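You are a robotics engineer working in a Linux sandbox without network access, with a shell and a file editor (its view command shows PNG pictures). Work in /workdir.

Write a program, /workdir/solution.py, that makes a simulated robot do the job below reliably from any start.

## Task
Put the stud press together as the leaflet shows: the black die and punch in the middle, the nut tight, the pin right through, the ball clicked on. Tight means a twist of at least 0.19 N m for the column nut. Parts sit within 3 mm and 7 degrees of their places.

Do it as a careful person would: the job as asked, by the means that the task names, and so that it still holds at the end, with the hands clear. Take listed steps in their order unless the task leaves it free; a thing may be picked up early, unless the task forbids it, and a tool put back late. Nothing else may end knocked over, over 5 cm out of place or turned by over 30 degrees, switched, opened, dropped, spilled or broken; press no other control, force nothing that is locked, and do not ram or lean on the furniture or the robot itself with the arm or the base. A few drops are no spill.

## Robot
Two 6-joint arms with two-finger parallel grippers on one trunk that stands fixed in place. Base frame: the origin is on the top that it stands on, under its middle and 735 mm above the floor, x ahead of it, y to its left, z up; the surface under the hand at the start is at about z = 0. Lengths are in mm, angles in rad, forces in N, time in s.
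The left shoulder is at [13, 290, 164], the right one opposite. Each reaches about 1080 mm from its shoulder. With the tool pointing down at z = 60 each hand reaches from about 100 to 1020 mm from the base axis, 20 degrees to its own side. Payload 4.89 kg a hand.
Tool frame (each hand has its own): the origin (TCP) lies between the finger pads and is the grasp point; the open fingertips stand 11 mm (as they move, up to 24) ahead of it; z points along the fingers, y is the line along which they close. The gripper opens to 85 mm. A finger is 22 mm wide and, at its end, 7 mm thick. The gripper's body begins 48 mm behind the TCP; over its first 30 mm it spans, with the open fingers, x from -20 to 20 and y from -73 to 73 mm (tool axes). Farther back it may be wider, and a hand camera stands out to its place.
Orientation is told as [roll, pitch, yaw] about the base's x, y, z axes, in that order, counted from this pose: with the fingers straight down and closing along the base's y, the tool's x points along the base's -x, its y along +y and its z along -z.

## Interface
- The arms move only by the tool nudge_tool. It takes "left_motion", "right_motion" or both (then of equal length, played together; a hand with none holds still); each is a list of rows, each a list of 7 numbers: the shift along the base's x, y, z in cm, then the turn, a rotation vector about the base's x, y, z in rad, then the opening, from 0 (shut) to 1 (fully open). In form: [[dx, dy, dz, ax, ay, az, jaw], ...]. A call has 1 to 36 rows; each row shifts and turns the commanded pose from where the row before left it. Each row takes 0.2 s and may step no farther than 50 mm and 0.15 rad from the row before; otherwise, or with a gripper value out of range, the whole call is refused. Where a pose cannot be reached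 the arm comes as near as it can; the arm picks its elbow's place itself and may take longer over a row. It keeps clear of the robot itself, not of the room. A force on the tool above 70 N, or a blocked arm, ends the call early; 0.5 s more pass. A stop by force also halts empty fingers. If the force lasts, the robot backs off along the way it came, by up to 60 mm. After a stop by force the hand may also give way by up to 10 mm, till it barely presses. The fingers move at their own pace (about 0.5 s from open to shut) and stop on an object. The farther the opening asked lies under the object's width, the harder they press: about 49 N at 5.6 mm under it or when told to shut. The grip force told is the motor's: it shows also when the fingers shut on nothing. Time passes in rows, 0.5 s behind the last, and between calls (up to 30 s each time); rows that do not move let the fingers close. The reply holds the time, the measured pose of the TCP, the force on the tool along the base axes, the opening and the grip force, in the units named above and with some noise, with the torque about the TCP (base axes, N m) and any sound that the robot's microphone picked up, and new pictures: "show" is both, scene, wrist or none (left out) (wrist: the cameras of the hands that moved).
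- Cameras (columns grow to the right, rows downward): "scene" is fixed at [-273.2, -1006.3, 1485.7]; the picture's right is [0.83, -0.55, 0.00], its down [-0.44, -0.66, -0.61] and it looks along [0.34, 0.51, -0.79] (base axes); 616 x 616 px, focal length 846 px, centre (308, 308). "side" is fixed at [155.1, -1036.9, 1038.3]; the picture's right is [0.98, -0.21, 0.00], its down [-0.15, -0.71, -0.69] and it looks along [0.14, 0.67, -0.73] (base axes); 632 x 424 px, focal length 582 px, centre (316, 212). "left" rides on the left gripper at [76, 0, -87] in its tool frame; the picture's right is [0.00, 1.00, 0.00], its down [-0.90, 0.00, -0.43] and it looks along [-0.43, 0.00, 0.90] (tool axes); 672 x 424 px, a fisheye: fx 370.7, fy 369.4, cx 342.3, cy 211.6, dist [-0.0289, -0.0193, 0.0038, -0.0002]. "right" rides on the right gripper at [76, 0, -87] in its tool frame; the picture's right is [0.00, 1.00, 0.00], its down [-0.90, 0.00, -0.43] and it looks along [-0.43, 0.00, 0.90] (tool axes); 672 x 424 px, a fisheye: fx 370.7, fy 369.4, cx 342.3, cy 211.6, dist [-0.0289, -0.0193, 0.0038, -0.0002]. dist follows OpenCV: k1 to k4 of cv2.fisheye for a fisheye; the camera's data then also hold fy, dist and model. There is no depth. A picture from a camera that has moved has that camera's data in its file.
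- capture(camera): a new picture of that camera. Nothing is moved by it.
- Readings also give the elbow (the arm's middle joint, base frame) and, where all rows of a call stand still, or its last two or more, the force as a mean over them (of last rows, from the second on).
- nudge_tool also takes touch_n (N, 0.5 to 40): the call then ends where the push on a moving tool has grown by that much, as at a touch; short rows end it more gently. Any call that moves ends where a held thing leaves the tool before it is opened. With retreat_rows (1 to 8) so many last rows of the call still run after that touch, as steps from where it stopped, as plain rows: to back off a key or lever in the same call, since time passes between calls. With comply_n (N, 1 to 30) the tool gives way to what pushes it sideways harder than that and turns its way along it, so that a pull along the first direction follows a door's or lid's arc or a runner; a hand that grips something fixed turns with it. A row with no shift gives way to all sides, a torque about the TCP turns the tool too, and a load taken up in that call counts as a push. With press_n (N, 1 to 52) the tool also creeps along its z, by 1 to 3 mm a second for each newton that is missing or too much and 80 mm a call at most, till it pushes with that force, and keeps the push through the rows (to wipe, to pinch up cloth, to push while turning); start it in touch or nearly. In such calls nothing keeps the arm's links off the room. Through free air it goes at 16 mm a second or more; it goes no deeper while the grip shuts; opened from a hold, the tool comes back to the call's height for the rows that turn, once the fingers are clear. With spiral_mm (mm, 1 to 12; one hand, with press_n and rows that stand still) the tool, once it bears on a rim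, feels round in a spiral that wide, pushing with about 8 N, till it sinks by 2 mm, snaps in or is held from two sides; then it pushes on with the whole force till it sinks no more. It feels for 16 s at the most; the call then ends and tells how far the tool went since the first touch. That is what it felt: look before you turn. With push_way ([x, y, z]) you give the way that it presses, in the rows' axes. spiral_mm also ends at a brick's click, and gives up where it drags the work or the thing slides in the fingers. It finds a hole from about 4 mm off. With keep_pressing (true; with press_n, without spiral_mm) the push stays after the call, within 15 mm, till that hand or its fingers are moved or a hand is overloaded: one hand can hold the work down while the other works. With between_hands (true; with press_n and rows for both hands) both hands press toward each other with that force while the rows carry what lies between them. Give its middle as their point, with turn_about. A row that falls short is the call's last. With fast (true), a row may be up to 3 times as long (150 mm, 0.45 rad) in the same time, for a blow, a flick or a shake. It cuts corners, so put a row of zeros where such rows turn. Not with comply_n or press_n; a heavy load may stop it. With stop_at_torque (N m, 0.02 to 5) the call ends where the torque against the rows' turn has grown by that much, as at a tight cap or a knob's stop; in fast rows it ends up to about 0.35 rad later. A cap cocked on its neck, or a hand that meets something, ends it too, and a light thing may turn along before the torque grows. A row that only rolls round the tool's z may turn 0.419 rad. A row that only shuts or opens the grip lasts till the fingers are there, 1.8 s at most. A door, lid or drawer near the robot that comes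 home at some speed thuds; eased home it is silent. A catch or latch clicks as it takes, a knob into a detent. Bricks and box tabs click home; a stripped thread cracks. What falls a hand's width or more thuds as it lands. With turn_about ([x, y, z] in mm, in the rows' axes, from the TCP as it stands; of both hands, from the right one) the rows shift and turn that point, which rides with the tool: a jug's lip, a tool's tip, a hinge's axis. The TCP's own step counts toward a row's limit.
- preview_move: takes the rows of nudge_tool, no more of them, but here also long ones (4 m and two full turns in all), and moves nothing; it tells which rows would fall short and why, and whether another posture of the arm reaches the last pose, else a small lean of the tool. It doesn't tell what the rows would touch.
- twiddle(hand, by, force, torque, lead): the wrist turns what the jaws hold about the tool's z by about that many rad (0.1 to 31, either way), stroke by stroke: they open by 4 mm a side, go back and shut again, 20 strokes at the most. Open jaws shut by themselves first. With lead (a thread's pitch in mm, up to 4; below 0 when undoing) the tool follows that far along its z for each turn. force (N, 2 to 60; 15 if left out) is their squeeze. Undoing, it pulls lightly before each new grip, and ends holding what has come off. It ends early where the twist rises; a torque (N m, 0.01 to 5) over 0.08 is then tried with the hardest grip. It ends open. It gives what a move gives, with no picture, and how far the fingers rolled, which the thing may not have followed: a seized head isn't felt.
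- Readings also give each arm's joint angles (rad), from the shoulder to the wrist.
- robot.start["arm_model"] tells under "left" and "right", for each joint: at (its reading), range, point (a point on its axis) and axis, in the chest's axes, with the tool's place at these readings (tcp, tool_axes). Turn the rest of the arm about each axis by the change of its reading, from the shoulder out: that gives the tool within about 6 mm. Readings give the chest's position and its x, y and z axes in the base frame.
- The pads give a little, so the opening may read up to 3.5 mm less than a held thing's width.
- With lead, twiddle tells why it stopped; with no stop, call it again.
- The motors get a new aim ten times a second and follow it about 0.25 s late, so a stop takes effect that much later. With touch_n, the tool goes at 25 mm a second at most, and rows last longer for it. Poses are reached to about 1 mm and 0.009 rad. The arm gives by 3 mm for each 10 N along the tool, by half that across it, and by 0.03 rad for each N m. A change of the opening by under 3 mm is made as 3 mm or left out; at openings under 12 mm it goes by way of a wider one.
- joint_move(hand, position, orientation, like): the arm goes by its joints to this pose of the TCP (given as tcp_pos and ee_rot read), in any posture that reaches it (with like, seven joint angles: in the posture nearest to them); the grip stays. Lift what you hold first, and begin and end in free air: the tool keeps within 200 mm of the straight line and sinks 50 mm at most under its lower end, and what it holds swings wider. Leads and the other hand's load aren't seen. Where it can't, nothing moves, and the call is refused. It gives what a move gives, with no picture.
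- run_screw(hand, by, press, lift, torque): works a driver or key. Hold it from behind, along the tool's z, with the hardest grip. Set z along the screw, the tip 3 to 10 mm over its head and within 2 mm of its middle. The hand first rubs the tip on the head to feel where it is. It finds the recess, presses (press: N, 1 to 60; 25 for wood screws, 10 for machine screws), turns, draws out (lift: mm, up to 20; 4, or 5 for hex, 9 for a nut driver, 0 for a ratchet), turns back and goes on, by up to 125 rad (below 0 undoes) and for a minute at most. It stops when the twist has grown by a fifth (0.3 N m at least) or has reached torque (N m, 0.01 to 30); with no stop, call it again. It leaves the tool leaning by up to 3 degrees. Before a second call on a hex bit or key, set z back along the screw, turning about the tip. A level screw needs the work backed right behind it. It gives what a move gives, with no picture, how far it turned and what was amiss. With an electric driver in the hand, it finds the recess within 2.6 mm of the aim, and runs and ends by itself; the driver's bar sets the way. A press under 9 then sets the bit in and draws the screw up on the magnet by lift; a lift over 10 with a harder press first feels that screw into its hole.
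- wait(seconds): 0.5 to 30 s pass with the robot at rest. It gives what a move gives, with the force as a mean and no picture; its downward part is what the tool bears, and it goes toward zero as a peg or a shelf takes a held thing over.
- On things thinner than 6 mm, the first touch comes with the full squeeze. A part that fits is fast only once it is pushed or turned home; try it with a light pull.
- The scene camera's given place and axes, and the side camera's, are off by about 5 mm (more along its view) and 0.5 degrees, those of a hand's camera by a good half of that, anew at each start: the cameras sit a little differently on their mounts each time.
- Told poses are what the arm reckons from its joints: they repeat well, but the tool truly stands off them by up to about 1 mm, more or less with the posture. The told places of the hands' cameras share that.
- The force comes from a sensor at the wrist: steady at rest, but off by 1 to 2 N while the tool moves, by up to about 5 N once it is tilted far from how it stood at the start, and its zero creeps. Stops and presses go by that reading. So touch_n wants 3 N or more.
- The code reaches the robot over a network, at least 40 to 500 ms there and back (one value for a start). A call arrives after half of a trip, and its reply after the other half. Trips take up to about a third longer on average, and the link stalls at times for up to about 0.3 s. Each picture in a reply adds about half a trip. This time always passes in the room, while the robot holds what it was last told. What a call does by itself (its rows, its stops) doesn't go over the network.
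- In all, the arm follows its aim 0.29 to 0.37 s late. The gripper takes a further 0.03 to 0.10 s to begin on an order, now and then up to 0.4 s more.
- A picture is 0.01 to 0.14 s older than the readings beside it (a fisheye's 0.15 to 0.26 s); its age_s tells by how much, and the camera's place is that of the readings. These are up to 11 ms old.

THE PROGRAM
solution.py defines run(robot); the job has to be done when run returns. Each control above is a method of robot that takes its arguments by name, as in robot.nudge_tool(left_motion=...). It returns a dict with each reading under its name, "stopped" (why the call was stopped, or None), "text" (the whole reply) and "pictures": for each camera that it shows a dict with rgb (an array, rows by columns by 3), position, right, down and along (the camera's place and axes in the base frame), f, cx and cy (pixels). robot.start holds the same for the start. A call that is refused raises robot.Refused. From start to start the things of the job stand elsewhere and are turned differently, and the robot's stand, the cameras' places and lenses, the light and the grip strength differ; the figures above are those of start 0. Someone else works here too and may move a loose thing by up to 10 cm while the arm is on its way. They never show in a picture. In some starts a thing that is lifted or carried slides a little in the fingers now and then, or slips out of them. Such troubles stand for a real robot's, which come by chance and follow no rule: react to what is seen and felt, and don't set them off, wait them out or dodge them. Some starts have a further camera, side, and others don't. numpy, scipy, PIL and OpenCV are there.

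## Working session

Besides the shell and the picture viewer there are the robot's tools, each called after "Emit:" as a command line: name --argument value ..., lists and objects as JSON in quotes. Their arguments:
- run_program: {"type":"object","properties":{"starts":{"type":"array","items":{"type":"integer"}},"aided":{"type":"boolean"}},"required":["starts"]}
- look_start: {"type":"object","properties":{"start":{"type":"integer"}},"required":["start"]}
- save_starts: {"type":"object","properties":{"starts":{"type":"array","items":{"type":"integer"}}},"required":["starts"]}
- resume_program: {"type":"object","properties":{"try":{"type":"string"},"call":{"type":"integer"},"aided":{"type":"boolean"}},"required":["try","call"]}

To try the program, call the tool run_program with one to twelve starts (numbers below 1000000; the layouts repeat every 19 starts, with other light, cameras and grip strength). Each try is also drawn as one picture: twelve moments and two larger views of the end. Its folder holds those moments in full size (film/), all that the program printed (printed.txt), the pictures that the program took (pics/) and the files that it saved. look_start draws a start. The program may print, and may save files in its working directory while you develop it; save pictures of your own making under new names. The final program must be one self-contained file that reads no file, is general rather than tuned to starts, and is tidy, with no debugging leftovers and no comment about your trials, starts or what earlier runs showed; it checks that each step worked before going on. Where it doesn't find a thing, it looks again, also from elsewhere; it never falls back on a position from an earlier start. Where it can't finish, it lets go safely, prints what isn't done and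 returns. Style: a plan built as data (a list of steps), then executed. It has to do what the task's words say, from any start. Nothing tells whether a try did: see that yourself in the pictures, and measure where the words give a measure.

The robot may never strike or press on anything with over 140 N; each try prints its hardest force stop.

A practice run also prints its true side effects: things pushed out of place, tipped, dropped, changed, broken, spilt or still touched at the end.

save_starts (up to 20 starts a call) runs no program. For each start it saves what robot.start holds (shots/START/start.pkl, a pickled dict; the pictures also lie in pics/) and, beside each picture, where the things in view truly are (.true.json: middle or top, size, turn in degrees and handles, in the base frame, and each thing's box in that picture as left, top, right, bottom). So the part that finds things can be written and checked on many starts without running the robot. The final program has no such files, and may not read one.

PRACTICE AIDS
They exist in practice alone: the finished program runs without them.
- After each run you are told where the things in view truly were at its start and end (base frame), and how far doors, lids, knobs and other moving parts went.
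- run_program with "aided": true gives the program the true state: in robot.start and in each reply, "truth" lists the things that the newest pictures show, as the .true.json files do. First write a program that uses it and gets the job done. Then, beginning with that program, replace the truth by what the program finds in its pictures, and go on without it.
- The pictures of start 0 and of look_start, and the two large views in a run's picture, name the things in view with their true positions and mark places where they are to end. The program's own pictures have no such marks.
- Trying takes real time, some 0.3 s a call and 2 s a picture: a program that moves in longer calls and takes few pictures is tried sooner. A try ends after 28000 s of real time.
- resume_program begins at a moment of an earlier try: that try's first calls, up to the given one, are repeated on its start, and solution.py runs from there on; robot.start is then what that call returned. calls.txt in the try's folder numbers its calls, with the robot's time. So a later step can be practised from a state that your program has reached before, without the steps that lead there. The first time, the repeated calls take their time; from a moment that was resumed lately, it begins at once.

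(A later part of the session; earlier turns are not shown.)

```bash
cd /workdir; cat src/a_geometry.py src/b_models.py
```

```text
"""Assembles the stud press.  Lengths are in mm, angles in rad, forces in N; poses are 4 x 4 matrices."""
import copy
import itertools
import math
from collections import Counter
from contextlib import suppress
from dataclasses import dataclass, replace
from functools import cached_property, lru_cache
from typing import Callable

import cv2
import numpy as np
from scipy import ndimage
from scipy.sparse.csgraph import dijkstra
from scipy.spatial.transform import Rotation

# ---------------------------------------------------------------- geometry

X, Y, Z = np.eye(3)
DOWN = np.diag([-1.0, 1.0, -1.0])
HANDS = ("left", "right")


def norm(v):
    v = np.asarray(v)
    return np.sqrt(np.einsum("...i,...i", v, v))


def unit(v):
    v = np.asarray(v, float)
    return v / np.maximum(norm(v), 1e-12)[..., None]


def cross(a, b):
    a, b = np.asarray(a), np.asarray(b)
    return a[..., [1, 2, 0]] * b[..., [2, 0, 1]] - a[..., [2, 0, 1]] * b[..., [1, 2, 0]]


def turn(rotvec):
    return cv2.Rodrigues(np.asarray(rotvec, float))[0]


def rotvec_of(rotation):
    return Rotation.from_matrix(rotation).as_rotvec()


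def angle_between(a, b):
    return math.acos(float(np.clip(unit(a) @ unit(b), -1, 1)))


def turn_onto(a, b):
    """The shortest turn that takes direction a to direction b."""
    axis = cross(a, b)
    if norm(axis) < 1e-9:
        axis = cross(a, X if abs(unit(a)[0]) < 0.9 else Y)
    return turn(unit(axis) * angle_between(a, b))


def pose(position=(0, 0, 0), rotation=np.eye(3)):
    matrix = np.eye(4)
    matrix[:3, :3], matrix[:3, 3] = rotation, position
    return matrix


def inverse(matrix):
    return pose(-matrix[:3, :3].T @ matrix[:3, 3], matrix[:3, :3].T)


def apply(matrix, points):
    return np.asarray(points, float) @ matrix[:3, :3].T + matrix[:3, 3]


def shifted(matrix, shift):
    return pose(matrix[:3, 3] + shift, matrix[:3, :3])


def backed(tool, distance):
    return shifted(tool, -distance * tool[:3, 2])


def turned(matrix, rotation, about):
    return pose(about + rotation @ (matrix[:3, 3] - about), rotation @ matrix[:3, :3])


def heading(direction):
    return math.atan2(direction[1], direction[0])


def circle(count):
    angles = (np.arange(count) + 0.5) * 2 * np.pi / count
    return np.stack([np.cos(angles), np.sin(angles), 0 * angles], axis=1)


def steps(half, spacing):
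    """Evenly spread values between -half and half."""
    count = max(1, round(2 * half / spacing))
    return ((np.arange(count) + 0.5) * 2 / count - 1) * half


def sphere(count):
    """Evenly spread directions."""
    height, angle = steps(1, 2 / count), np.arange(count) * np.pi * (3 - math.sqrt(5))
    return np.stack([np.cos(angle) * np.sqrt(1 - height ** 2), np.sin(angle) * np.sqrt(1 - height ** 2), height], 1)


BOX, ROD, BALL = 0, 2, 3  # how many of a solid's axes are round


@dataclass
class Solid:
    """A box, a rod (along its own z) or a ball; `half` holds its half sizes."""
    form: int
    frame: np.ndarray
    half: np.ndarray
    paint: str

    def surface(self, spacing):
        """Points and outward normals all over the solid."""
        half, patches = self.half, []
        if self.form == BALL:
            normals = sphere(round(4 * np.pi * half[0] ** 2 / spacing ** 2))
            patches.append((normals * half[0], normals))
        if self.form == ROD:
            ring = circle(max(6, round(2 * np.pi * half[0] / spacing)))
            patches += [(ring * half[0] + Z * height, ring) for height in steps(half[2], spacing)]
        for k, sign in itertools.product(range(self.form, 3), (-1, 1)):
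            lines = [[sign * half[k]] if j == k else steps(half[j], spacing) for j in range(3)]
            points = np.array(list(itertools.product(*lines)))
            points = points[norm(points[:, :self.form]) <= half[0]]
            patches.append((points, np.tile(sign * np.eye(3)[k], (len(points), 1))))
        points, normals = map(np.concatenate, zip(*patches))
        return apply(self.frame, points), normals @ self.frame[:3, :3].T

    def edges(self, spacing):
        """Points and tangents of the sharp edges, as a list of pairs."""
        rotation, half, edges = self.frame[:3, :3], self.half, []
        if self.form == ROD:
            edges = [rim(apply(self.frame, Z * end), rotation[:, 2], half[0], spacing) for end in (-half[2], half[2])]
        if self.form == BOX:
            for k, u, v in itertools.product(range(3), (-1, 1), (-1, 1)):
                points = np.roll([0, u, v], k) * half + steps(half[k], spacing)[:, None] * np.eye(3)[k]
                edges.append((apply(self.frame, points), np.tile(rotation[:, k], (len(points), 1))))
        return edges

    def contours(self, eye, spacing):
        """Like the edges, for the lines along which a round solid turns away from the eye."""
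        centre, axis, radius = self.frame[:3, 3], self.frame[:3, 2], self.half[0]
        sight = eye - centre - (axis * ((eye - centre) @ axis) if self.form == ROD else 0)
        if self.form == BOX or norm(sight) < 1.2 * radius:
            return []
        sine, sight = radius / norm(sight), unit(sight)
        centre, radius = centre + sight * radius * sine, radius * math.sqrt(1 - sine * sine)
        if self.form == BALL:
            return [rim(centre, sight, radius, spacing)]
        line, aside = centre + steps(self.half[2], spacing)[:, None] * axis, radius * cross(axis, sight)
        return [(line + sign * aside, np.tile(axis, (len(line), 1))) for sign in (-1, 1)]


def rim(centre, normal, radius, spacing):
    ring, rotation = circle(max(12, round(2 * np.pi * radius / spacing))), turn_onto(Z, normal)
    return centre + radius * ring @ rotation.T, cross(Z, ring) @ rotation.T


def box(x, y, z, paint=""):
    low, high = np.sort(np.array([x, y, z], float)).T
    return Solid(BOX, pose((low + high) / 2), (high - low) / 2, paint)


def beam(start, end, half_x, half_y, paint="", form=BOX):
    start, end = np.array(start, float), np.array(end, float)
    frame = pose((start + end) / 2, turn_onto(Z, end - start))
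    return Solid(form, frame, np.array([half_x, half_y, norm(end - start) / 2]), paint)


def rod(start, end, radius, paint=""):
    return beam(start, end, radius, radius, paint, ROD)


def post(z, radius, paint="", at=(0, 0)):
    return rod((*at, z[0]), (*at, z[1]), radius, paint)


def ball(centre, radius, paint=""):
    return Solid(BALL, pose(centre), np.full(3, float(radius)), paint)


@dataclass
class Bulk:
    """Many solids in arrays, for distances and rays."""
    centre: np.ndarray
    axes: np.ndarray
    half: np.ndarray
    flat: np.ndarray

    @staticmethod
    def of(solids):
        frames = np.array([solid.frame for solid in solids])
        return Bulk(frames[:, None, :3, 3], frames[:, :3, :3], np.array([[solid.half] for solid in solids]),
                    np.array([[np.arange(3) >= solid.form] for solid in solids]))

    def __add__(self, other):
        return Bulk(*(np.concatenate(pair) for pair in zip(vars(self).values(), vars(other).values())))

    def __getitem__(self, which):
        return Bulk(*(values[which] for values in vars(self).values()))

    def at(self, placing):
        return Bulk(apply(placing, self.centre), placing[:3, :3] @ self.axes, self.half, self.flat)

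    def near(self, point, reach):
        return self[self.distances(point[None])[:, 0] < reach]

    def distances(self, points):
        """Signed distances, a row for each solid."""
        local = np.abs((points - self.centre) @ self.axes)
        over = np.where(self.flat, local - self.half, -1e6)
        radial = norm(local * ~self.flat) - self.half[..., 0]
        over[..., 0] = np.where(self.flat[..., 0], over[..., 0], radial)
        deepest = np.maximum(np.maximum(over[..., 0], over[..., 1]), over[..., 2])
        return norm(np.maximum(over, 0)) + np.minimum(deepest, 0)

    def distance(self, points):
        return self.distances(points).min(0, initial=1e3)

    def hit(self, origins, directions, shrink=0.0):
        """How far each ray runs until it is inside a solid; infinite where it meets none."""
        start, way, half = (origins - self.centre) @ self.axes, directions @ self.axes, self.half - shrink
        rate = 1 / np.where(np.abs(way) < 1e-9, 1e-9, way)
        middle, span = -start * rate, np.where(self.flat, half * np.abs(rate), np.inf)
        start, way = start * ~self.flat, way * ~self.flat
        a, b = norm(way) ** 2 + 1e-12, np.einsum("...i,...i", start, way)
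        root = np.sqrt(np.maximum(b * b - a * (norm(start) ** 2 - half[..., 0] ** 2), 0))
        near, far = np.maximum((-b - root) / a, 0), (root - b) / a
        for k in range(3):
            near, far = np.maximum(near, middle[..., k] - span[..., k]), np.minimum(far, middle[..., k] + span[..., k])
        return np.where(near < far, near, np.inf).min(0, initial=np.inf)


class Shape:
    """A rigid body made of solids.  `holes` are (centre, normal, radius) of the holes in its faces.

    A `ribbed` one shows edges all over, so that it is told only by the silhouette of its paint.
    """

    def __init__(self, solids, holes=(), spacing=2.5, ribbed=False):
        self.solids, self.holes, self.spacing, self.ribbed = solids, holes, spacing, ribbed
        self.bulk = Bulk.of(solids)

    @cached_property
    def sharp(self):
        edges = [rim(np.array(centre, float), normal, radius, self.spacing) for centre, normal, radius in self.holes]
        edges += [edge for solid in self.solids for edge in solid.edges(self.spacing)]
        return tuple(map(np.concatenate, zip((np.zeros((0, 3)),) * 2, *edges)))

    @cached_property
    def faces(self):
        """Points and normals of the outer surface, and the number of the solid that each lies on."""
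        patches = [solid.surface(self.spacing) for solid in self.solids]
        points, normals = map(np.concatenate, zip(*patches))
        owners = np.repeat(range(len(patches)), [len(patch[0]) for patch in patches])
        outer = self.bulk.distance(points + 0.2 * normals) > 0
        return points[outer], normals[outer], owners[outer]

    def painted(self, paint):
        """The faces of the solids in this paint."""
        chosen = np.array([solid.paint == paint for solid in self.solids])[self.faces[2]]
        return [values[chosen] for values in self.faces]

    @cached_property
    def skin(self):
        return np.concatenate([self.faces[0], self.sharp[0]])

    @cached_property
    def centre(self):
        return (self.skin.min(0) + self.skin.max(0)) / 2

    @cached_property
    def radius(self):
        return norm(self.skin - self.centre).max()

    @cached_property
    def patches(self):
        """The skin in coarse cells: their centres, their radius and the cell of each point."""
        cells, groups = np.unique(np.round(self.skin / 24), axis=0, return_inverse=True)
        return cells * 24, 12 * math.sqrt(3), groups.ravel()

    def outline(self, eye):
        """Points and tangents of the edges and contours that the shape does not hide from the eye."""
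        edges = [self.sharp] + [edge for solid in self.solids for edge in solid.contours(eye, self.spacing)]
        points, tangents = map(np.concatenate, zip(*edges))
        free = np.isinf(self.bulk.hit(points, unit(eye - points), 0.25))
        if self.ribbed:
            free &= np.isinf(self.bulk.hit(points, unit(points - eye), 0.25))
        return points[free], tangents[free]


def gap(shape, placing, obstacles, enough=30.0):
    """The shape's distance from the obstacles, if it is less than `enough`."""
    near = obstacles.near(apply(placing, shape.centre), shape.radius + enough)
    centres, radii, groups = shape.patches
    distances = near.distances(apply(placing, centres)) - radii
    close = distances < enough
    if not close.any():
        return enough
    return min(enough, near[close.any(1)].distance(apply(placing, shape.skin[close.any(0)[groups]])).min())
# ---------------------------------------------------------------- the kit
# The bench frame stands on the table under the middle die seat: x towards the column, y to the left, z up.
# Each part's own frame is turned like the bench frame once the part is fitted.

BOARD_TOP = 11.0
STATIONS = (52.0, 0.0, -52.0)
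COLUMN_X, PIVOT_X, HANDLE_X = 112.7, 56.0, -24.5
HOLDER_ROWS = (-170, -235, -300)
SIDES = (-1, 1)

BASE_SHAPE = Shape(
    [box((-29.5, 138.8), (-98.9, 98.9), (BOARD_TOP, 28), "green"),
     box((COLUMN_X - 17.3, COLUMN_X + 17.3), (-17.3, 17.3), (28, 87), "green"),
     box((COLUMN_X - 9.6, COLUMN_X + 9.6), (-9.6, 9.6), (87, 153.5)),
     post((153.5, 175), 3.9, at=(COLUMN_X, 0))]
    + [post((28, 44.5), 13.9, at=(0, y)) for y in STATIONS]
    + [post((28, 45), 2.6, at=(33, 72 * side)) for side in SIDES],
    [((0, y, 44.5), Z, 4.6) for y in STATIONS], spacing=4)
BOARD = Shape([box((-140, 190), (-420, 420), (0, BOARD_TOP))], spacing=20)
HOLDERS = Bulk.of(
    [post((BOARD_TOP, top), radius, at=(x, y)) for y in HOLDER_ROWS
     for x, radius, top in ((-110, 11.8, 26), (-49.5, 4, 21), (10, 11.8, 41))]
    + [box((x - 2.7, x + 2.7), (-334, -304), (BOARD_TOP, 29)) for x in (97.4, 112.3)]
    + [box((100, 110), (-334, -304), (BOARD_TOP, 23)), box((98, 112), (-360, -351), (BOARD_TOP, 16.5))]
    + [box((-36, 4), (y - 2.8, y + 2.8), (BOARD_TOP, 19)) for y in (337, 352.5)]
    + [box((x - 3, x + 3), (228, 290), (BOARD_TOP, 19)) for x in (-110, -90)])
ROOM = Bulk.of([
    box((-420, 440), (-680, 630), (-50, 0)),  # table
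    box((432, 900), (-1500, 1500), (-50, 1500)),  # wall ahead
    box((-1500, 900), (622, 1000), (-50, 1500)),  # wall to the left
    box((370, 440), (-1500, -520), (120, 260)),  # window sill
    box((-115, 230), (-820, -553), (0, 90)),  # bin
    beam((236, 40, -9), (393, 40, 262), 15, 218),  # leaflet
    box((290, 440), (-178, 258), (0, 110))])  # its prop
CAMERA_POLE = Bulk.of([post((0, 90), 52), box((-80, 85), (-35, 35), (75, 130)), rod((10, 0, 120), (-190, 0, 900), 30)])


def die_shape(paint):
    return Shape([post((0, 14), 4.0, paint), post((14, 25.6), 10.6, paint)], spacing=2)


def punch_shape(paint):
    return Shape([post((0, 52), 4.1, paint), post((52, 63.6), 9.5, paint)], spacing=2)


FENCE_SHAPE = Shape([box((-7, 7), (-85.8, 85.8), (0, 33.5), "grey")],
                    [((0, 72 * side, z), Z, 3.1) for side in SIDES for z in (0, 33.5)], spacing=3)
HEAD_SHAPE = Shape(
    [box((-13.9, 13.9), (-69.8, 69.8), (0, 14.8), "grey"),
     box((13.9, COLUMN_X - 17.9), (-17.7, 17.7), (0, 14.8), "grey"),
     box((44.1, 71.6), (-10.3, 10.3), (14.8, 51.2), "grey")]
    + [post((14.8, 18), 11.4, "grey", at=(0, y)) for y in STATIONS]
    + [box((44.1, 71.6), (10.3 * side, 18.3 * side), (14.8, 72.6), "grey") for side in SIDES]
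    + [box((COLUMN_X - 17.9, COLUMN_X + 17.9), (10.7 * side, 17.9 * side), (0, 69.3), "grey") for side in SIDES]
    + [box((COLUMN_X + 10.7 * side, COLUMN_X + 17.9 * side), (-10.7, 10.7), (0, 69.3), "grey") for side in SIDES],
    [((0, y, 18), Z, 9.2) for y in STATIONS] + [((PIVOT_X, 18.3 * side, 60.8), Y, 4.4) for side in SIDES], spacing=3)
WASHER_SHAPE = Shape([post((0, 6.4), 16.6, "black")], [((0, 0, z), Z, 4.2) for z in (0, 6.4)], spacing=2)
NUT_SHAPE = Shape([post((0, 4.8), 8.3, "grey"), post((4.8, 14.6), 15.2, "grey")],
                  [((0, 0, z), Z, 4.1) for z in (0, 14.6)], spacing=2)
SPRING_SHAPE = Shape([post((0, 23.4), 8.0, "blue")], spacing=2, ribbed=True)
LEVER_SHAPE = Shape(
    [box((-7.2, 7.2), (-65.1, 65.1), (0, 12.3), "red"), box((7.2, 66.7), (-8.8, 8.8), (0, 17.7), "red"),
     rod((10, 0, 16), (HANDLE_X, 0, 59.5), 5, "red"), post((59.5, 79), 5, "red", at=(HANDLE_X, 0)),
     post((79, 92.3), 4.1, at=(HANDLE_X, 0))],
    [((PIVOT_X, 8.8 * side, 9.2), Y, 4.0) for side in SIDES], spacing=3)
PIN_SHAPE = Shape([post((0, 42), 3.8), post((42, 59.5), 10.1, "yellow")], spacing=2)
KNOB_FLAT = 13.3  # from the ball's centre to the flat round its hole
KNOB_SHAPE = Shape([ball((0, 0, KNOB_FLAT), 15.4, "black")], spacing=2)


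def leaning(*angles):
    """Directions that lean from z by these angles."""
    return [(math.sin(angle), 0, math.cos(angle)) for angle in angles]


def half_turn(axis, about):
    return turned(np.eye(4), turn(np.pi * axis), np.array(about, float))


def pinches(across, width, *centres):
    """Places where the fingers can take a part, as (middle, closing direction, width)."""
    return [(np.array(centre, float), across, width) for centre in centres]


def girths(width, *heights):
    return pinches(X, width, *(Z * height for height in heights))


@dataclass(eq=False)
class Kind:
    """A sort of part.  `rests` and `falls` are its directions that may point up: as laid out, and after a fall."""
    name: str
    shape: Shape
    paint: str
    rests: list
    falls: list
    pinches: list  # the best first
    round: bool = True  # it is the same however it is turned about its z
    twins: tuple = ()  # other turns that leave it the same

    @cached_property
    def symmetries(self):
        spins = np.arange(0, 2 * np.pi, np.pi / 12) if self.round else [0]
        return np.array([twin @ pose(rotation=turn(Z * spin)) for twin in (np.eye(4), *self.twins) for spin in spins])

    def apart(self, one, other):
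        """How far points of the part lie from each other in these two poses."""
        ends = self.shape.centre + self.shape.radius * (np.array([Z, -Z]) if self.round else np.array([X, -X, Y, -Y, Z]))
        return min(norm(apply(one, ends) - apply(other @ twin, ends)).max() for twin in (np.eye(4), *self.twins))

    @cached_property
    def probes(self):
        return self.shape.skin[::1 + len(self.shape.skin) // 700]

    def gaps(self, placing, others, points=None):
        """How far points of the part's skin are from the others; a thin stem may stand in anything round."""
        points = self.probes if points is None else points
        others = others.near(apply(placing, self.shape.centre), self.shape.radius + 15)
        distances = others.distances(apply(placing, points))
        distances[np.ix_(~others.flat[:, 0, 0], (norm(points[:, :2]) < 5) & self.round)] = 1e3
        return distances.min(0, initial=30)

    def overlaps(self, placing, others):
        points, normals, _ = self.shape.faces
        return self.gaps(placing, others, (points - 2.5 * normals)[::5]).min() < -1.5

    def misfit(self, placing, others):
        """How far the part, in this pose, would be from resting on the others without tipping."""
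        gaps = self.gaps(placing, others)
        feet = apply(placing, self.probes[gaps < max(gaps.min(), 0) + 3]) - apply(placing, self.probes.mean(0))
        return abs(gaps.min()) + 0.3 * max(0, -(feet @ circle(12).T).max(0).min() - 2)


UP, OVER = (0, 0, 1), (0, 0, -1)
BASE = Kind("base", BASE_SHAPE, "green", [UP], [], [], False)
BRASS_DIE, BLACK_DIE = (
    Kind(f"{name} die", die_shape(paint), paint, [UP, *leaning(1.12, 1.57)], [OVER], girths(21.2, 20, 22.5) + girths(8, 5))
    for name, paint in (("brass", "yellow"), ("black", "black")))
BRASS_PUNCH, BLACK_PUNCH = (
    Kind(f"{name} punch", punch_shape(paint), paint, [UP, *leaning(1.47)], [OVER, *leaning(1.25, 1.7)],
         girths(19, 57, 60) + girths(8.2, 30))
    for name, paint in (("brass", "yellow"), ("black", "black")))
FENCE = Kind(
    "fence", FENCE_SHAPE, "grey", [UP, (0, 0.12, 1), (1, 0, 0), (1, 0.12, 0)], [(0, 0.3, 1), (1, 0.3, 0)],
    pinches(X, 14, (0, 0, 22), (0, 26, 22)) + pinches(Z, 33.5, (0, 32, 16.75)), False,
    (half_turn(X, (0, 0, 16.75)), half_turn(Y, (0, 0, 16.75)), half_turn(Z, (0, 0, 0))))
HEAD = Kind(
    "head", HEAD_SHAPE, "grey", [UP],
    [OVER, (-1, 0, 0), (0.7, 0, -0.7), *map(tuple, Z + 0.13 * circle(6)),
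     *((x, y * side, z) for side in SIDES for x, y, z in ((0, 0.77, -0.64), (-0.41, 0.91, 0)))],
    pinches(Y, 36.6, (58, 0, 56), (58, 0, 14)), False)
WASHER = Kind("washer", WASHER_SHAPE, "black", [UP, *leaning(0.4)], leaning(0.8, 1.57), girths(33.2, 3.2),
              twins=(half_turn(X, (0, 0, 3.2)),))
NUT = Kind("nut", NUT_SHAPE, "grey", [UP, *leaning(0.32, 0.62, 0.94)], [OVER, *leaning(1.57, 2.7)],
           girths(30, 9.7) + pinches(Z, 14.6, (5, 0, 7.3)))
SPRING = Kind("spring", SPRING_SHAPE, "blue", [UP, *leaning(1.57)], leaning(0.5, 1.05), girths(16, 15, 19),
              twins=(half_turn(X, (0, 0, 11.7)),))
LEVER = Kind(
    "lever", LEVER_SHAPE, "red", [UP, *map(tuple, Z + 0.25 * circle(6))],
    [(0.94, 0, 0.35), (-0.65, 0, -0.76), (-1, 0, 0),
     *((x, y * side, z) for side in SIDES for x, y, z in ((-0.5, 0.59, -0.63), (0.44, 0.76, -0.47), (-0.69, 0.73, 0)))],
    pinches(Y, 17.6, (25, 0, 10), (52, 0, 9)) + pinches(X, 14.4, (0, 32, 6), (0, -32, 6)), False)
PIN = Kind("pin", PIN_SHAPE, "yellow", leaning(1.57, 1.42), [OVER, *leaning(1.15, 1.9)], girths(20.2, 52) + girths(7.6, 22))
KNOB = Kind("ball", KNOB_SHAPE, "black", [UP], [], girths(30.8, KNOB_FLAT))


def fingertip(width):
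    """How far the fingertips stand ahead of the TCP at this opening."""
    return math.sqrt(57.15 ** 2 - (width / 2 - 4.9) ** 2) - 32.3


@lru_cache(maxsize=None)
def gripper(width):
    """The hand in its tool frame, opened to this width: (the fingers' ends, the rest)."""
    tip, inner, ends = fingertip(width), width / 2, []
    rest = [box((-16, 16), (-34, 34), (-100, -48)), post((-200, -94), 38), box((-56, -30), (-18, 18), (-119, -79)),
            beam((36, 0, -122), (70, 0, -104), 6, 12), beam((88, 0, -112), (76, 0, -88), 14, 22)]
    for side in SIDES:
        ends += [box((-11, 11), (side * inner, side * (inner + 7.3)), (tip - 37, tip)),
                 box((-11, 11), (side * (inner + 7.3), side * (inner + 12.5)), (tip - 37, tip - 7))]
        knuckle = np.array([0, side * (51 + 0.09 * width), -63 - 0.29 * width])
        rest += [box((-14, 14), (side * (inner + 1), side * (inner + 15)), (tip - 46, tip - 31)),
                 box((-14.5, 14.5), (side * (inner + 7), side * (inner + 31)), (tip - 60, tip - 43)),
                 beam((0, side * (inner + 24), tip - 52), knuckle, 17, 9),
                 beam(knuckle, (0, side * 28, -85), 17, 10),
                 beam((0, side * (inner + 7), tip - 44), (0, side * 13, -75), 19.5, 6)]
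    return Shape(ends, spacing=4), Shape(rest, spacing=9)
```

```bash
cd /workdir; cat src/c_arm.py
```

```text
# ---------------------------------------------------------------- the arms

OPEN = 85.0
CAMERA_MOUNT = pose((76, 0, -87), turn(Y * -0.4435) @ turn(Z * np.pi / 2))


class Setback(Exception):
    """A move or a check did not go as planned; the step may be tried again."""


class Missing(Exception):
    """A part cannot be found at all."""


def tool_rotation(direction, yaw):
    """Fingers along `direction`, swung there from straight down after a turn by `yaw`."""
    return turn_onto(-Z, direction) @ turn(Z * yaw) @ DOWN


def sphere_chain(*links):
    """Rows of (x, y, z, radius) along links given as (start, end, radius, count)."""
    return np.concatenate([np.column_stack([start + np.arange(count)[:, None] / (count - 1) * (end - start),
                                            np.full(count, radius)]) for start, end, radius, count in links])


def sphere_gap(some, others):
    return (norm(some[:, None, :3] - others[:, :3]) - some[:, None, 3] - others[:, 3]).min()


HAND_SPHERES = np.array([[0, 0, 0, 26], [0, 35, -35, 30], [0, -35, -35, 30], [0, 40, -72, 28], [0, -40, -72, 28],
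                         [0, 0, -105, 44], [0, 0, -150, 42], [82, 0, -100, 25], [-40, 0, -100, 24]], float)


@dataclass
class Posture:
    """Where an arm's links are, as spheres, and how its wrist is rolled."""
    turret: float
    roll: float
    trunk: np.ndarray
    forearm: np.ndarray
    wrist: np.ndarray
    hand: np.ndarray

    @cached_property
    def links(self):
        return np.concatenate([self.trunk, self.forearm, self.wrist])

    @cached_property
    def spheres(self):
        return np.concatenate([self.links, self.hand])


class Arm:
    def __init__(self, robot, name):
        self.robot, self.name, self.reply = robot, name, robot.start
        self.side = 1 if name == "left" else -1
        model = robot.start["arm_model"][name]
        point, across = np.array(model["point"]), np.array(model["axis"][1])
        self.ranges = np.array(model["range"])[[0, 1, 3, 4, 5, 6]]
        self.root = point[0] + robot.start["chest position"]
        self.column = sphere_chain((self.root - Z * 140, self.root, 68, 4))
        self.offset = (point[5] - point[0]) @ across
        self.upper, self.fore = (norm(cross(point[j] - point[i], across)) for i, j in ((1, 3), (3, 4)))
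        self.reach = (np.array(model["tcp"]) - point[5]) @ np.array(model["tool_axes"][2])
        self.crank = (point[6] - point[5]) @ np.array(model["axis"][5]) * self.side
        self.aim, self.opening = self.tool, min(OPEN, self.width)
        self.mount = np.eye(4)  # where the camera truly sits, from its told place
        self.tint = None  # the colour of the board in this camera
        self.load = None  # the part in the fingers
        self.heard = []

    @property
    def tool(self):
        rotation = Rotation.from_euler("xyz", self.reply[self.name + "_ee_rot"]).as_matrix() @ DOWN
        return pose(self.reply[self.name + "_tcp_pos"], rotation)

    @property
    def width(self):
        return self.reply[self.name + "_width"]

    @property
    def force(self):
        return np.array(self.reply[self.name + "_wrist_force"])

    def posture(self, tool, spare=0.08):
        """The elbow-up posture that reaches this pose with `spare` left in each joint, or None."""
        along = tool[:3, 2]
        wrist = tool[:3, 3] - self.reach * along
        radius = norm((wrist - self.root)[:2])
        if radius < abs(self.offset) + 25:
            return None
        turret = heading(wrist - self.root) - math.asin(self.offset / radius)
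        ahead = np.array([math.cos(turret), math.sin(turret), 0])
        across = cross(Z, ahead)
        crank = unit(cross(along, across))
        knee = wrist - self.crank * crank - self.root
        out, up = knee @ ahead, knee[2]
        cosine = (out ** 2 + up ** 2 - self.upper ** 2 - self.fore ** 2) / (2 * self.upper * self.fore)
        if abs(cosine) > 0.95 + 0.04 * (cosine < 0) or abs(along @ across) > 0.92:
            return None
        bend = math.acos(cosine)
        lift = math.atan2(out, up) - math.atan2(self.fore * math.sin(bend), self.upper + self.fore * cosine)
        roll = math.atan2(-tool[:3, 1] @ crank, -tool[:3, 0] @ crank)
        joints = np.array([turret, lift, bend, lift + bend + math.atan2(crank[2], crank @ ahead), np.pi / 2, roll])
        if (joints < self.ranges[:, 0] + spare).any() or (joints > self.ranges[:, 1] - spare).any():
            return None
        aside = across * np.sign(self.offset)
        elbow = self.root + self.upper * (ahead * math.sin(lift) + Z * math.cos(lift))
        knee = self.root + ahead * out + Z * up
        return Posture(
            turret, roll,
            sphere_chain((self.root - Z * 140, self.root, 68, 4), (self.root, self.root + aside * 145, 62, 4),
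                         (self.root + aside * 138, elbow + aside * 138, 56, 9)),
            sphere_chain((elbow + aside * 140, elbow, 60, 3), (elbow, knee + aside * 7, 44, 9)),
            sphere_chain((knee, knee + aside * 134, 44, 4), (wrist - crank * 110, wrist, 44, 3),
                         (wrist - along * 15, wrist + along * 50, 44, 3)),
            np.column_stack([apply(tool, HAND_SPHERES[:, :3]), HAND_SPHERES[:, 3]]))

    def yaw_of(self, tool):
        """The tool's yaw, counted so that the wrist does not wind past its stop."""
        yaw = heading(-(turn_onto(tool[:3, 2], -Z) @ tool[:3, 0]))
        posture = self.posture(tool, -0.1)
        wound = posture.turret + posture.roll if posture else 0.0
        return yaw + 2 * np.pi * round((wound - yaw) / (2 * np.pi))

    def leg(self, start, goal, step):
        """Poses along the straight way from start to goal, a row apart."""
        shift, swing = goal[:3, 3] - start[:3, 3], angle_between(start[:3, 2], goal[:3, 2])
        first, last = self.yaw_of(start), self.yaw_of(goal)
        count = max(1, math.ceil(max(norm(shift) / step, math.hypot(1.2 * swing, last - first) / 0.135)))
        return [pose(start[:3, 3] + share * shift,
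                     tool_rotation(unit(start[:3, 2] + share * (goal[:3, 2] - start[:3, 2])), first + share * (last - first)))
                for share in np.arange(1, count + 1) / count]

    def rows(self, poses):
        rows, last = [], self.aim
        for goal in poses:
            shift, twist = (goal[:3, 3] - last[:3, 3]) / 10, rotvec_of(goal[:3, :3] @ last[:3, :3].T)
            count = max(1, math.ceil(norm(twist) / 0.148))
            rows += [[*map(float, shift / count), *map(float, twist / count), float(self.opening / OPEN)]] * count
            last = goal
        return rows

    def can_follow(self, goals):
        """The robot's own word on whether it reaches all poses on the way through these goals."""
        poses = [p for start, goal in zip([self.aim] + goals, goals) for p in self.leg(start, goal, 45)]
        keep = sorted(set(np.linspace(0, len(poses) - 1, 34).round().astype(int)))
        rows, last = [], self.aim
        for goal in (poses[k] for k in keep):
            rows.append([*map(float, (goal[:3, 3] - last[:3, 3]) / 10),
                         *map(float, rotvec_of(goal[:3, :3] @ last[:3, :3].T)), float(self.opening / OPEN)])
            last = goal
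        try:
            return "fall short" not in self.robot.preview_move(**{self.name + "_motion": rows})["text"]
        except self.robot.Refused:
            return False

    def move(self, *goals, opening=None, step=45, rest=0, show=False, **options):
        """Go through the goals in straight legs, then stand for `rest` rows.  Returns why it stopped, if it did."""
        self.opening = self.opening if opening is None else float(np.clip(opening, 0, OPEN))
        poses = []
        for start, goal in zip((self.aim,) + goals, goals):
            if not np.allclose(start, goal, atol=1e-4):
                poses += poses[-1:] + self.leg(start, goal, step)
        goal = poses[-1] if poses else self.aim
        rows = self.rows(poses + [goal] * max(rest, 3 * show, not poses))
        for first in range(0, len(rows), 36):
            shown = {"show": "wrist"} if show and first + 36 >= len(rows) else {}
            self.reply = self.robot.nudge_tool(**{self.name + "_motion": rows[first:first + 36]}, **shown, **options)
            self.heard.append(self.reply.get("heard") or "")
            if self.reply["stopped"] or "out of reach" in self.reply["text"]:
                break
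        stopped, miss = self.reply["stopped"], self.tool[:3, 3] - goal[:3, 3]
        astray = norm(miss) > 6 or angle_between(self.tool[:3, 0], goal[:3, 0]) > 0.08
        self.aim = self.tool if stopped or astray or "press_n" in options else shifted(goal, 0.4 * miss)
        if self.load and self.width < 0.7 * self.load.grip.width - 1:
            self.load.lost = True
            raise Setback(f"the {self.unload().kind.name} has left the fingers")
        if not options and (stopped or astray):
            raise Setback(f"the {self.name} arm did not get where it was sent ({stopped or 'out of reach'})")
        return stopped

    def unload(self):
        """Count the held part as standing where it now is."""
        part, self.load = self.load, None
        part.pose, part.grip = self.tool @ part.grip.hold, None
        return part

    def trim(self, goal, way):
        """Bring the TCP as close to the line through the goal along `way` as the joints allow."""
        for _ in range(3):
            self.move(goal, step=10, rest=1)
            if norm(cross(self.tool[:3, 3] - goal[:3, 3], way)) < 0.35:
                break

    def screw(self, torque, pitch):
        """Turn what lies between the fingers down its thread for a while; True once it is that tight."""
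        self.reply = self.robot.twiddle(hand=self.name, by=31, torque=torque, lead=pitch)
        self.aim, self.opening = self.tool, self.width
        return "rose to the torque" in (self.reply["stopped"] or "")

    def unwind(self, back):
        """Draw the hand back, and roll it away from the wrist's stop."""
        roll = -0.4 * np.sign(self.reply[self.name + "_joint angles"][-1])
        goal = self.aim @ pose(-Z * back, turn(Z * roll))
        self.reply = self.robot.nudge_tool(**{self.name + "_motion": self.rows([goal])})
        self.aim = goal

    def picture(self):
        """A picture from the hand at rest: the one that came with the last move, or a new one."""
        picture = self.reply["pictures"].get(self.name)
        if picture is None or self.reply is self.robot.start:
            picture = self.robot.capture(camera=self.name)["pictures"][self.name]
        return picture
```

```bash
cd /workdir; cat src/d_vision.py src/e_finder.py
```

```text
# ---------------------------------------------------------------- pictures and fitting

def ramp(values, low, high):
    return np.clip((values - low) / (high - low), 0, 1)


def paint_share(colours, paint):
    """How likely each of these colours (log RGB, with the board's at 0) is that paint."""
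    red, green, blue = np.moveaxis(colours, -1, 0)
    warm, yellow = red - green, green - blue
    if paint == "green":
        return ramp(yellow - warm, 0.1, 0.25) * ramp(-warm, 0.1, 0.2)
    if paint == "blue":
        return ramp(-yellow, 0.2, 0.32) * ramp(-warm, 0.1, 0.2)
    if paint == "yellow":
        return np.maximum(ramp(yellow, 0.28, 0.5), 0.6 * ramp(red, 0.35, 0.5) * ramp(yellow, -0.1, 0.1))
    if paint == "red":
        return ramp(warm - 0.25 * yellow, 0.2, 0.4)
    neutral = ramp(np.maximum(abs(warm + 0.04), abs(yellow + 0.06)), 0.36, 0.22)
    return neutral * (ramp(green, -0.5, -0.95) if paint == "black" else ramp(green, -1.05, -0.7))


def squared_slopes(image):
    """Gradients as squared vectors, so that light-dark and dark-light edges count alike."""
    across, down = (np.atleast_3d(cv2.Scharr(image, cv2.CV_32F, *order)) / 32 for order in ((1, 0), (0, 1)))
    return np.dstack([(across ** 2 - down ** 2).sum(2), 2 * (across * down).sum(2)])


class View:
    """A picture from a hand's fisheye camera.  `screen` is the robot's own bulk as it stood."""

    def __init__(self, picture, arm, screen):
        axes = np.array([picture["right"], picture["down"], picture["along"]]).T
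        self.told = pose(picture["position"], Rotation.from_matrix(axes).as_matrix())
        self.focal, self.centre = np.array([picture["f"], picture["fy"]]), np.array([picture["cx"], picture["cy"]])
        self.lens = np.array([*picture["dist"][::-1], 1.0])
        self.rgb, self.size = picture["rgb"], np.array(picture["rgb"].shape[1::-1])
        self.arm, self.screen = arm, screen
        self.camera = self.told @ arm.mount

    @property
    def eye(self):
        return self.camera[:3, 3]

    def moved(self, change):
        """The same view, with the camera and its screen moved in this way."""
        view = copy.copy(self)
        view.camera, view.screen = change @ self.camera, self.screen.at(change)
        return view

    def project(self, points, camera=None):
        local = apply(inverse(self.camera if camera is None else camera), points)
        radial = np.maximum(norm(local[..., :2]), 1e-9)
        angle = np.minimum(np.arctan2(radial, local[..., 2]), 1.45)
        return local[..., :2] * (angle * np.polyval(self.lens, angle ** 2) / radial)[..., None] * self.focal + self.centre

    def rays(self, pixels):
        flat = (pixels - self.centre) / self.focal
        angle = radial = np.maximum(norm(flat), 1e-9)
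        for _ in range(6):
            angle = radial / np.polyval(self.lens, angle ** 2)
        local = np.concatenate([flat * (np.sin(angle) / radial)[..., None], np.cos(angle)[..., None]], -1)
        return local @ self.camera[:3, :3].T

    def sample(self, image, pixels):
        pixels = pixels.astype(np.float32)
        return cv2.remap(image, pixels if pixels.ndim == 3 else pixels[None], None, cv2.INTER_LINEAR).reshape(
            pixels.shape[:-1] + image.shape[2:]) if pixels.size else np.zeros(pixels.shape[:-1] + image.shape[2:])

    def shows(self, points, others):
        """Which points lie in the picture and are hidden neither by the robot nor by the other bulk."""
        pixels, sight = self.project(points), self.eye - points
        shown = ((pixels > 4) & (pixels < self.size - 5)).all(-1)
        if shown.any():
            middle, reach = points[shown].mean(0), norm(np.ptp(points[shown], axis=0)) / 2 + 12
            line = np.linspace(middle, self.eye, math.ceil(norm(middle - self.eye) / 20) + 1)
            bulk = self.screen + others
            bulk = bulk[bulk.distances(line).min(1) < reach]
            shown[shown] = bulk.hit(points[shown], unit(sight[shown]), 0.8) > norm(sight[shown]) - 12
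        return shown

    @cached_property
    def free(self):
        """1 where the robot does not hide the view."""
        grid = np.stack(np.meshgrid(*(np.arange(3.5, side, 8) for side in self.size)), -1)
        rays = self.rays(grid).reshape(-1, 3)
        free = np.isinf(self.screen.hit(self.eye + 12 * rays, rays)).reshape(grid.shape[:2]).astype(np.float32)
        return cv2.resize(cv2.erode(free, np.ones((3, 3))), tuple(map(int, self.size)))

    def shade(self, rgb):
        """Log colours, counted from the board's."""
        return np.log((rgb + np.float32(8)) / np.float32(self.arm.tint + 8))

    def colours(self, blur):
        return self.shade(cv2.GaussianBlur(self.rgb.astype(np.float32), (0, 0), blur))

    @cached_property
    def soft(self):
        return cv2.GaussianBlur(self.rgb, (0, 0), 1)

    @cached_property
    def slopes(self):
        return squared_slopes(cv2.GaussianBlur(np.log(self.rgb + np.float32(25)), (0, 0), 0.7))

    @cached_property
    def blue_slopes(self):
        mask = cv2.morphologyEx(paint_share(self.colours(1), "blue"), cv2.MORPH_CLOSE, np.ones((5, 5)))
        return squared_slopes(cv2.GaussianBlur(0.25 * mask, (0, 0), 1.2))

    def edges_near(self, slopes, pixels, normals, reach):
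        """Offset and contrast of the likeliest edge along each normal."""
        offsets = np.arange(-reach - 0.5, reach + 0.6, 0.25)
        slopes = self.sample(slopes, pixels[:, None] + offsets[:, None] * normals[:, None])
        u, v = normals.T[..., None]
        contrast = np.sqrt(np.maximum(slopes[..., 0] * (u * u - v * v) + slopes[..., 1] * 2 * u * v, 0))
        contrast = ndimage.gaussian_filter1d(contrast, 2, axis=1, mode="nearest")
        before, here, after = contrast[:, :-2], contrast[:, 1:-1], contrast[:, 2:]
        merit = ((here >= before) & (here > after)) * np.sqrt(here) * np.exp(-1.4 * (offsets[1:-1] / reach) ** 2)
        best = np.arange(len(pixels)), merit.argmax(1)
        bend = np.minimum(before[best] - 2 * here[best] + after[best], -1e-9)
        fraction = np.clip(0.5 * (before[best] - after[best]) / bend, -0.5, 0.5)
        return offsets[1:-1][best[1]] + 0.25 * fraction, here[best] * (merit[best] > 0)


def rarity(tangents):
    """Weights that let the few edges across a long part count against the many along it."""
    spread = tangents.T @ tangents / len(tangents)
    return 1 / (0.1 + np.einsum("ij,jk,ik->i", tangents, spread, tangents))


class Trace:
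    """The outline of a shape in one view, matched to the picture's edges."""

    def __init__(self, view, shape, placing, others):
        points, tangents = shape.outline(apply(inverse(placing), view.eye))
        slant = norm(cross(tangents, unit(points - apply(inverse(placing), view.eye))))
        shown = view.shows(apply(placing, points), others) & (slant > 0.15)
        self.view, self.points, self.tangents = view, points[shown], tangents[shown]
        self.slopes = view.blue_slopes if shape.ribbed else view.slopes
        self.slop = 1 + shape.ribbed * 0.4 * view.focal[0] / norm(view.eye - placing[:3, 3])

    def match(self, placing, reach):
        pixels = self.view.project(apply(placing, self.points))
        self.normals = unit(self.view.project(apply(placing, self.points + 0.1 * self.tangents)) - pixels) @ [[0, 1], [-1, 0]]
        self.offsets, contrast = self.view.edges_near(self.slopes, pixels, self.normals, reach * self.slop)
        self.targets = pixels + self.offsets[:, None] * self.normals
        self.weights = np.clip((contrast - 0.008) / 0.03, 0, 1)
        return self

    def misses(self, placing, camera=None):
        return ((self.view.project(apply(placing, self.points), camera) - self.targets) * self.normals).sum(1) / self.slop

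    @property
    def support(self):
        """For each point, how well an edge lies right under it."""
        return self.weights * np.exp(-0.5 * (self.offsets / self.slop / 1.2) ** 2)


def solve(misses, weights, values, leeway, scale):
    """Robust Gauss-Newton steps on `misses(values)`; each value is drawn towards 0 by its leeway."""
    for _ in range(3):
        miss = misses(values)
        slope = np.stack([(misses(values + 1e-3 * change) - miss) / 1e-3 for change in np.diag(leeway)], 1)
        weighted = slope.T * weights / (1 + (miss / scale) ** 2) / scale ** 2
        pull = values / np.maximum(leeway, 1e-9)
        values = values - leeway * np.linalg.solve(weighted @ slope + np.eye(len(values)), weighted @ miss + pull)
    return values


def nudged(placing, values, about, axes=np.eye(3)):
    return shifted(turned(placing, turn(axes @ values[3:6]), about), axes @ values[:3])


def fit(shape, start, views, others, leeway, reaches=(5, 3.5, 2.5, 2, 1.5), axes=np.eye(3)):
    """The pose near `start` in which the shape's outline lies on the edges in the views.

    `leeway` tells how far it is expected to be shifted along, and turned about, each of the axes.
    """
    values, placing, about = np.zeros(6), start, apply(start, shape.centre)
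    for number, reach in enumerate(reaches):
        if number % 2 == 0:
            traces = [trace for view in views if len((trace := Trace(view, shape, placing, others)).points) > 8]
        if not traces:
            break
        weights = np.concatenate([trace.match(placing, reach).weights * min(1, 40 / len(trace.points)) for trace in traces])
        values = solve(lambda v: np.concatenate([trace.misses(nudged(start, v, about, axes)) for trace in traces]),
                       weights, values, np.array(leeway, float), 0.35 * reach)
        placing = nudged(start, values, about, axes)
    return placing


def edge_support(shape, placing, views, others):
    traces = [trace.match(placing, 2) for view in views if len((trace := Trace(view, shape, placing, others)).points) > 8]
    if not traces:
        return 0.0
    return np.average(np.concatenate([trace.support for trace in traces]),
                      weights=rarity(np.concatenate([trace.tangents for trace in traces])))


def calibrate(views, bench, others):
    """Where the camera truly sits on its hand, and where the bench stands, from views of the press's base."""
    traces = []
    for view in views:
        placing = fit(BASE_SHAPE, bench, [view], others, (6, 6, 6, 0.02, 0.02, 0.02), (12, 9, 6, 4, 3, 2, 1.5))
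        traces.append(Trace(view, BASE_SHAPE, placing, others).match(placing, 1.5))

    def unpack(values):
        return nudged(np.eye(4), values[:6], np.zeros(3)), nudged(bench, values[6:], bench[:3, 3])

    def misses(values):
        mount, placing = unpack(values)
        return np.concatenate([trace.misses(placing, trace.view.told @ mount) for trace in traces])

    weights = np.concatenate([trace.weights * 40 / len(trace.points) for trace in traces])
    values, leeway = np.zeros(12), np.array([3, 3, 4, 0.008, 0.008, 0.008, 20, 20, 0.7, 0, 0, 0.1])
    for scale in (8, 3, 1.5):
        values = solve(misses, weights, values, leeway, scale)
    return *unpack(values), np.average(np.abs(misses(values)), weights=weights)
# ---------------------------------------------------------------- finding things

class Volume:
    """What the views agree on in each cell of a box, outside the known things: level edges, and paints."""

    def __init__(self, views, low, high, cell, paints, known):
        self.low, self.pitch = np.array(low, float), np.array([cell, cell, 2 * cell])
        self.counts = np.ceil((high - self.low) / self.pitch / [4, 4, 1]).astype(int) * [4, 4, 1]
        self.strides = np.array([1, self.counts[0], self.counts[0] * self.counts[1]])
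        size = tuple(map(int, self.counts[:2]))
        sparse = [np.arange(1.5, count, 4) for count in size]
        floor = self.low + np.stack([*np.meshgrid(*sparse), np.zeros((len(sparse[1]), len(sparse[0])))], -1) * cell
        sums = np.zeros((3 + len(paints), *self.counts[::-1]), np.float32)
        for view in views:
            blur = max(0.7, 0.45 * cell * view.focal[0] / max(view.eye[2], norm(view.eye - floor).min()))
            image = np.dstack([view.colours(blur), view.free])
            for level, layer in enumerate(np.moveaxis(sums, 1, 0)):
                pixels = cv2.resize(view.project(floor + Z * level * self.pitch[2]).astype(np.float32), size)
                flat = view.sample(image, pixels)
                weight = cv2.erode(flat[..., 3], np.ones((3, 3)))
                left, top, width, height = cv2.boundingRect((weight > 0).astype(np.uint8))
                if min(width, height) < 3:
                    continue
                window = np.s_[top:top + height, left:left + width]
                colours = np.ascontiguousarray(flat[window][..., :3])
                along, across = (cv2.Sobel(colours, cv2.CV_32F, *order, scale=1 / 8) for order in ((1, 0), (0, 1)))
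                a, b, c = (np.einsum("...i,...i", *pair) for pair in ((along, along), (across, across), (along, across)))
                shares = [paint_share(colours, paint) for paint in paints]
                for total, term in zip(layer, [1, (a - b) / (a + b + 0.003), 2 * c / (a + b + 0.003), *shares]):
                    total[window] += weight[window] * term
        sums[1:] /= np.maximum(sums[0], 1.7)
        sums = sums.reshape(len(sums), -1)
        marked = np.flatnonzero(sum(abs(values) for values in sums[1:]) > 0.3)
        marked = marked[self.place(marked)[:, 2] > BOARD_TOP + 2]
        places = self.place(marked)
        for k in range(len(known.half)):
            sums[:, marked[known[k:k + 1].distance(places) < 1.5]] = 0
        self.edges, self.paints = sums[1:3], dict(zip(paints, sums[3:]))

    def place(self, cells):
        return self.low + np.asarray(cells)[..., None] // self.strides % self.counts * self.pitch

    def search(self, shape, paint, up, headings, heights):
        """The best (merit, pose) for each heading, with the shape's `up` up and its lowest point within `heights`."""
        tilt = turn_onto(up, Z)
        template = Template(shape, paint, tuple(unit(up)))
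        coloured = paint in self.paints
        evidence = self.paints.get(paint)
        anchor = template.painted[0] if coloured else template.edges[0]
        first, last = np.clip(np.round((np.add(heights, anchor[2] - template.foot) - self.low[2]) / self.pitch[2]), 0, None).astype(int)
        band = np.s_[first * self.strides[2]:(last + 1) * self.strides[2]]
        starts = band.start + np.flatnonzero((evidence[band] if coloured else np.hypot(*self.edges[:, band])) > 0.3)
        for angle in headings if len(starts) else ():
            spin, cells, merit = turn(Z * angle), starts, 0.0

            def read(values, points):
                offsets = np.round((points - anchor) @ spin.T / self.pitch).astype(int) @ self.strides
                return values.take(cells[:, None] + offsets, mode="clip")

            for chunk, keep in ((np.s_[:2], 0.25), (np.s_[2:8], 0.2), (np.s_[8:20], 0.2), (np.s_[20:], 1)):
                directions = 2 * (template.directions[chunk] + angle)
                merit = merit - sum(read(values, template.edges[chunk]) @ (wave(directions) * template.level[chunk])
                                    for values, wave in zip(self.edges, (np.cos, np.sin)))
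                if coloured:
                    merit = merit + (read(evidence, template.painted[chunk]) - 0.6 * read(evidence, template.halo[chunk])).sum(1)
                count = min(len(cells), max(150, int(keep * len(cells))))
                best = np.argpartition(-merit, count - 1)[:count]
                cells, merit = cells[best], merit[best]
            places, merit = self.place(cells[np.argsort(-merit)]), -np.sort(-merit)
            for _ in range(30 if len(headings) == 1 else 5):
                if not len(merit):
                    break
                yield merit[0] / Template.COUNT, pose(places[0] - spin @ anchor, spin @ tilt)
                apart = norm((places - places[0])[:, :2]) > 12
                places, merit = places[apart], merit[apart]


@lru_cache(maxsize=None)
class Template:
    """Samples of a shape as seen from above: on its edges, on its paint and just beside it."""
    COUNT = 60

    def __init__(self, shape, paint, up):
        tilt, pick = turn_onto(up, Z), np.random.default_rng(0).permutation

        def some(count):
            return np.resize(pick(count), self.COUNT)

        points, tangents = (values @ tilt.T for values in shape.outline(shape.centre + 2000 * np.array(up)))
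        level = np.flatnonzero(abs(tangents[:, 2]) < 0.8)
        odds = rarity(tangents[level])
        level = np.random.default_rng(0).choice(level, self.COUNT, len(level) < self.COUNT, odds / odds.sum())
        self.edges, self.directions = points[level], np.arctan2(tangents[level, 1], tangents[level, 0])
        self.level = norm(tangents[level, :2])
        points, normals, _ = shape.painted(paint)
        painted = points - 1.5 * normals
        self.painted = painted[some(len(painted))] @ tilt.T
        self.painted[0] = self.painted[(shape.bulk.distance(self.painted @ tilt) - 0.02 * self.painted[:, 2]).argmin()]
        halo = points + 6 * normals
        halo = halo[np.isinf(shape.bulk.hit(halo + 200 * np.array(up), -np.array([up]), -4))]
        self.halo, self.foot = halo[some(len(halo))] @ tilt.T, (shape.skin @ up).min()


def paint_support(shape, paint, placing, views, others):
    """How much of the shape's visible paint the views show where it should be."""
    faces = shape.painted(paint)
    points, normals, owners = (values[::1 + len(values) // 200] for values in faces)
    points, normals = apply(placing, points), normals @ placing[:3, :3].T
    seen, sums = np.zeros((2, len(shape.solids)))
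    for view in views:
        shown = (normals * unit(view.eye - points)).sum(1) > 0.3
        shown[shown] = view.shows(points[shown], others + shape.bulk.at(placing))
        np.add.at(seen, owners[shown], 1)
        np.add.at(sums, owners[shown], paint_share(view.shade(view.sample(view.soft, view.project(points[shown]))), paint))
    return math.exp(np.average(np.log((sums + 0.1) / (seen + 0.1)), weights=np.minimum(seen, 15))) if seen.any() else 0.0


def best_views(views, point, others, count=4):
    """The nearest few of the views that show the point, from directions well apart."""
    costs = {view: norm(view.eye - point) / 200 + norm(view.project(point) - view.centre) / 400
             for view in views if view.shows(point[None], others)[0]}
    chosen = []
    while costs and len(chosen) < count:
        chosen.append(min(costs, key=costs.get))
        costs = {view: cost + 2 * max(0, 0.6 - angle_between(view.eye - point, chosen[-1].eye - point))
                 for view, cost in costs.items() if view is not chosen[-1]}
    return chosen


def likeness(kind, placing, views, others):
    """From 0 to 1, how well the views show a part of this kind in this pose."""
    return edge_support(kind.shape, placing, views, others) * math.sqrt(paint_support(kind.shape, kind.paint, placing, views, others))


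def refine(kind, guess, views, others):
    """Fits the part to the views again and again while that makes it likelier; gives (likeness, kind, pose)."""
    scale = np.mean([view.focal[0] / norm(view.eye - apply(guess, kind.shape.centre)) for view in views])
    reach, best = scale * (2.5 + 0.04 * kind.shape.radius), (-1, kind, guess)
    for _ in range(3):
        placing = fit(kind.shape, best[2], views, others, (3, 3, 1.5, 0.1, 0.1, 0.1), np.geomspace(max(reach, 3), 1.6, 4))
        score = likeness(kind, placing, views, others) - 0.03 * max(0, kind.misfit(placing, others) - 1.5)
        gain, best = score - best[0], max(best, (score, kind, placing), key=lambda find: find[0])
        if gain < 0.02 or score < 0.2:
            break
    return best


def polish(find, views, others):
    """Tries a doubtful find leaning in other ways, for as long as one of them is likelier."""
    for _ in range(3):
        score, kind, placing = find
        if score < 0.72:
            middle = apply(placing, kind.probes.mean(0))
            find = max((refine(kind, turned(placing, turn(0.17 * axis), middle), views, others) for axis in circle(6)),
                       key=lambda find: find[0])
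        if find[0] < score + 0.015:
            return score, kind, placing
    return find


def identify(wanted, views, low, high, others, cell, fallen=False, hints=(), effort=1):
    """Finds parts of the wanted kinds in a box; gives a list of (likeness, kind, pose), the surest first."""
    known = others.near((low + high) / 2, norm(high - low) / 2)
    volume = Volume(views, low, high, cell, sorted({kind.paint for kind in wanted} - {"grey"}), known)
    finds = [refine(kind, placing, views, others) for kind, placing in hints]
    for kind in dict.fromkeys(wanted):
        guesses, tries = [], 4 * effort * (1 + wanted.count(kind))
        for up in kind.rests + kind.falls * fallen:
            count = 1 if kind.round and abs(up[2]) == 1 else max(16, round(np.pi * kind.shape.radius / cell))
            guesses += volume.search(kind.shape, kind.paint, up, steps(np.pi, 2 * np.pi / count), (-2, high[2] if fallen else 21))
        rested = []
        for merit, guess in sorted(guesses, key=lambda guess: -guess[0])[:60 * tries]:
            sunk = kind.gaps(guess, others).min()
            if abs(sunk) < 11:
                guess = shifted(guess, -Z * sunk)
                rested.append((merit - 0.02 * abs(sunk) - 0.06 * kind.misfit(guess, others), guess))
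            if len(rested) > 15 * tries:
                break
        tried = []
        for merit, guess in sorted(rested, key=lambda guess: -guess[0]):
            centre = apply(guess, kind.shape.centre)
            near = [other for other in tried if norm(apply(other, kind.shape.centre) - centre) < 0.5 * kind.shape.radius + 6]
            if len(near) >= 4 or any(kind.apart(guess, other) < 0.15 * kind.shape.radius + 6 for other in near):
                continue
            tried.append(guess)
            chosen = best_views(views, centre, others[:0])
            if len(chosen) > 1:
                finds.append(refine(kind, guess, chosen, others))
            if len(tried) >= tries:
                break
    chosen, wanted = [], list(wanted)
    for find in sorted(finds, key=lambda find: -find[0] - 0.002 * min(find[1].shape.radius, 40)):
        _, kind, placing = find
        if kind in wanted and not kind.overlaps(placing, sum((other.shape.bulk.at(at) for _, other, at in chosen), others)):
            chosen.append(polish(find, best_views(views, apply(placing, kind.shape.centre), others[:0]), others))
            wanted.remove(kind)
    return chosen
```

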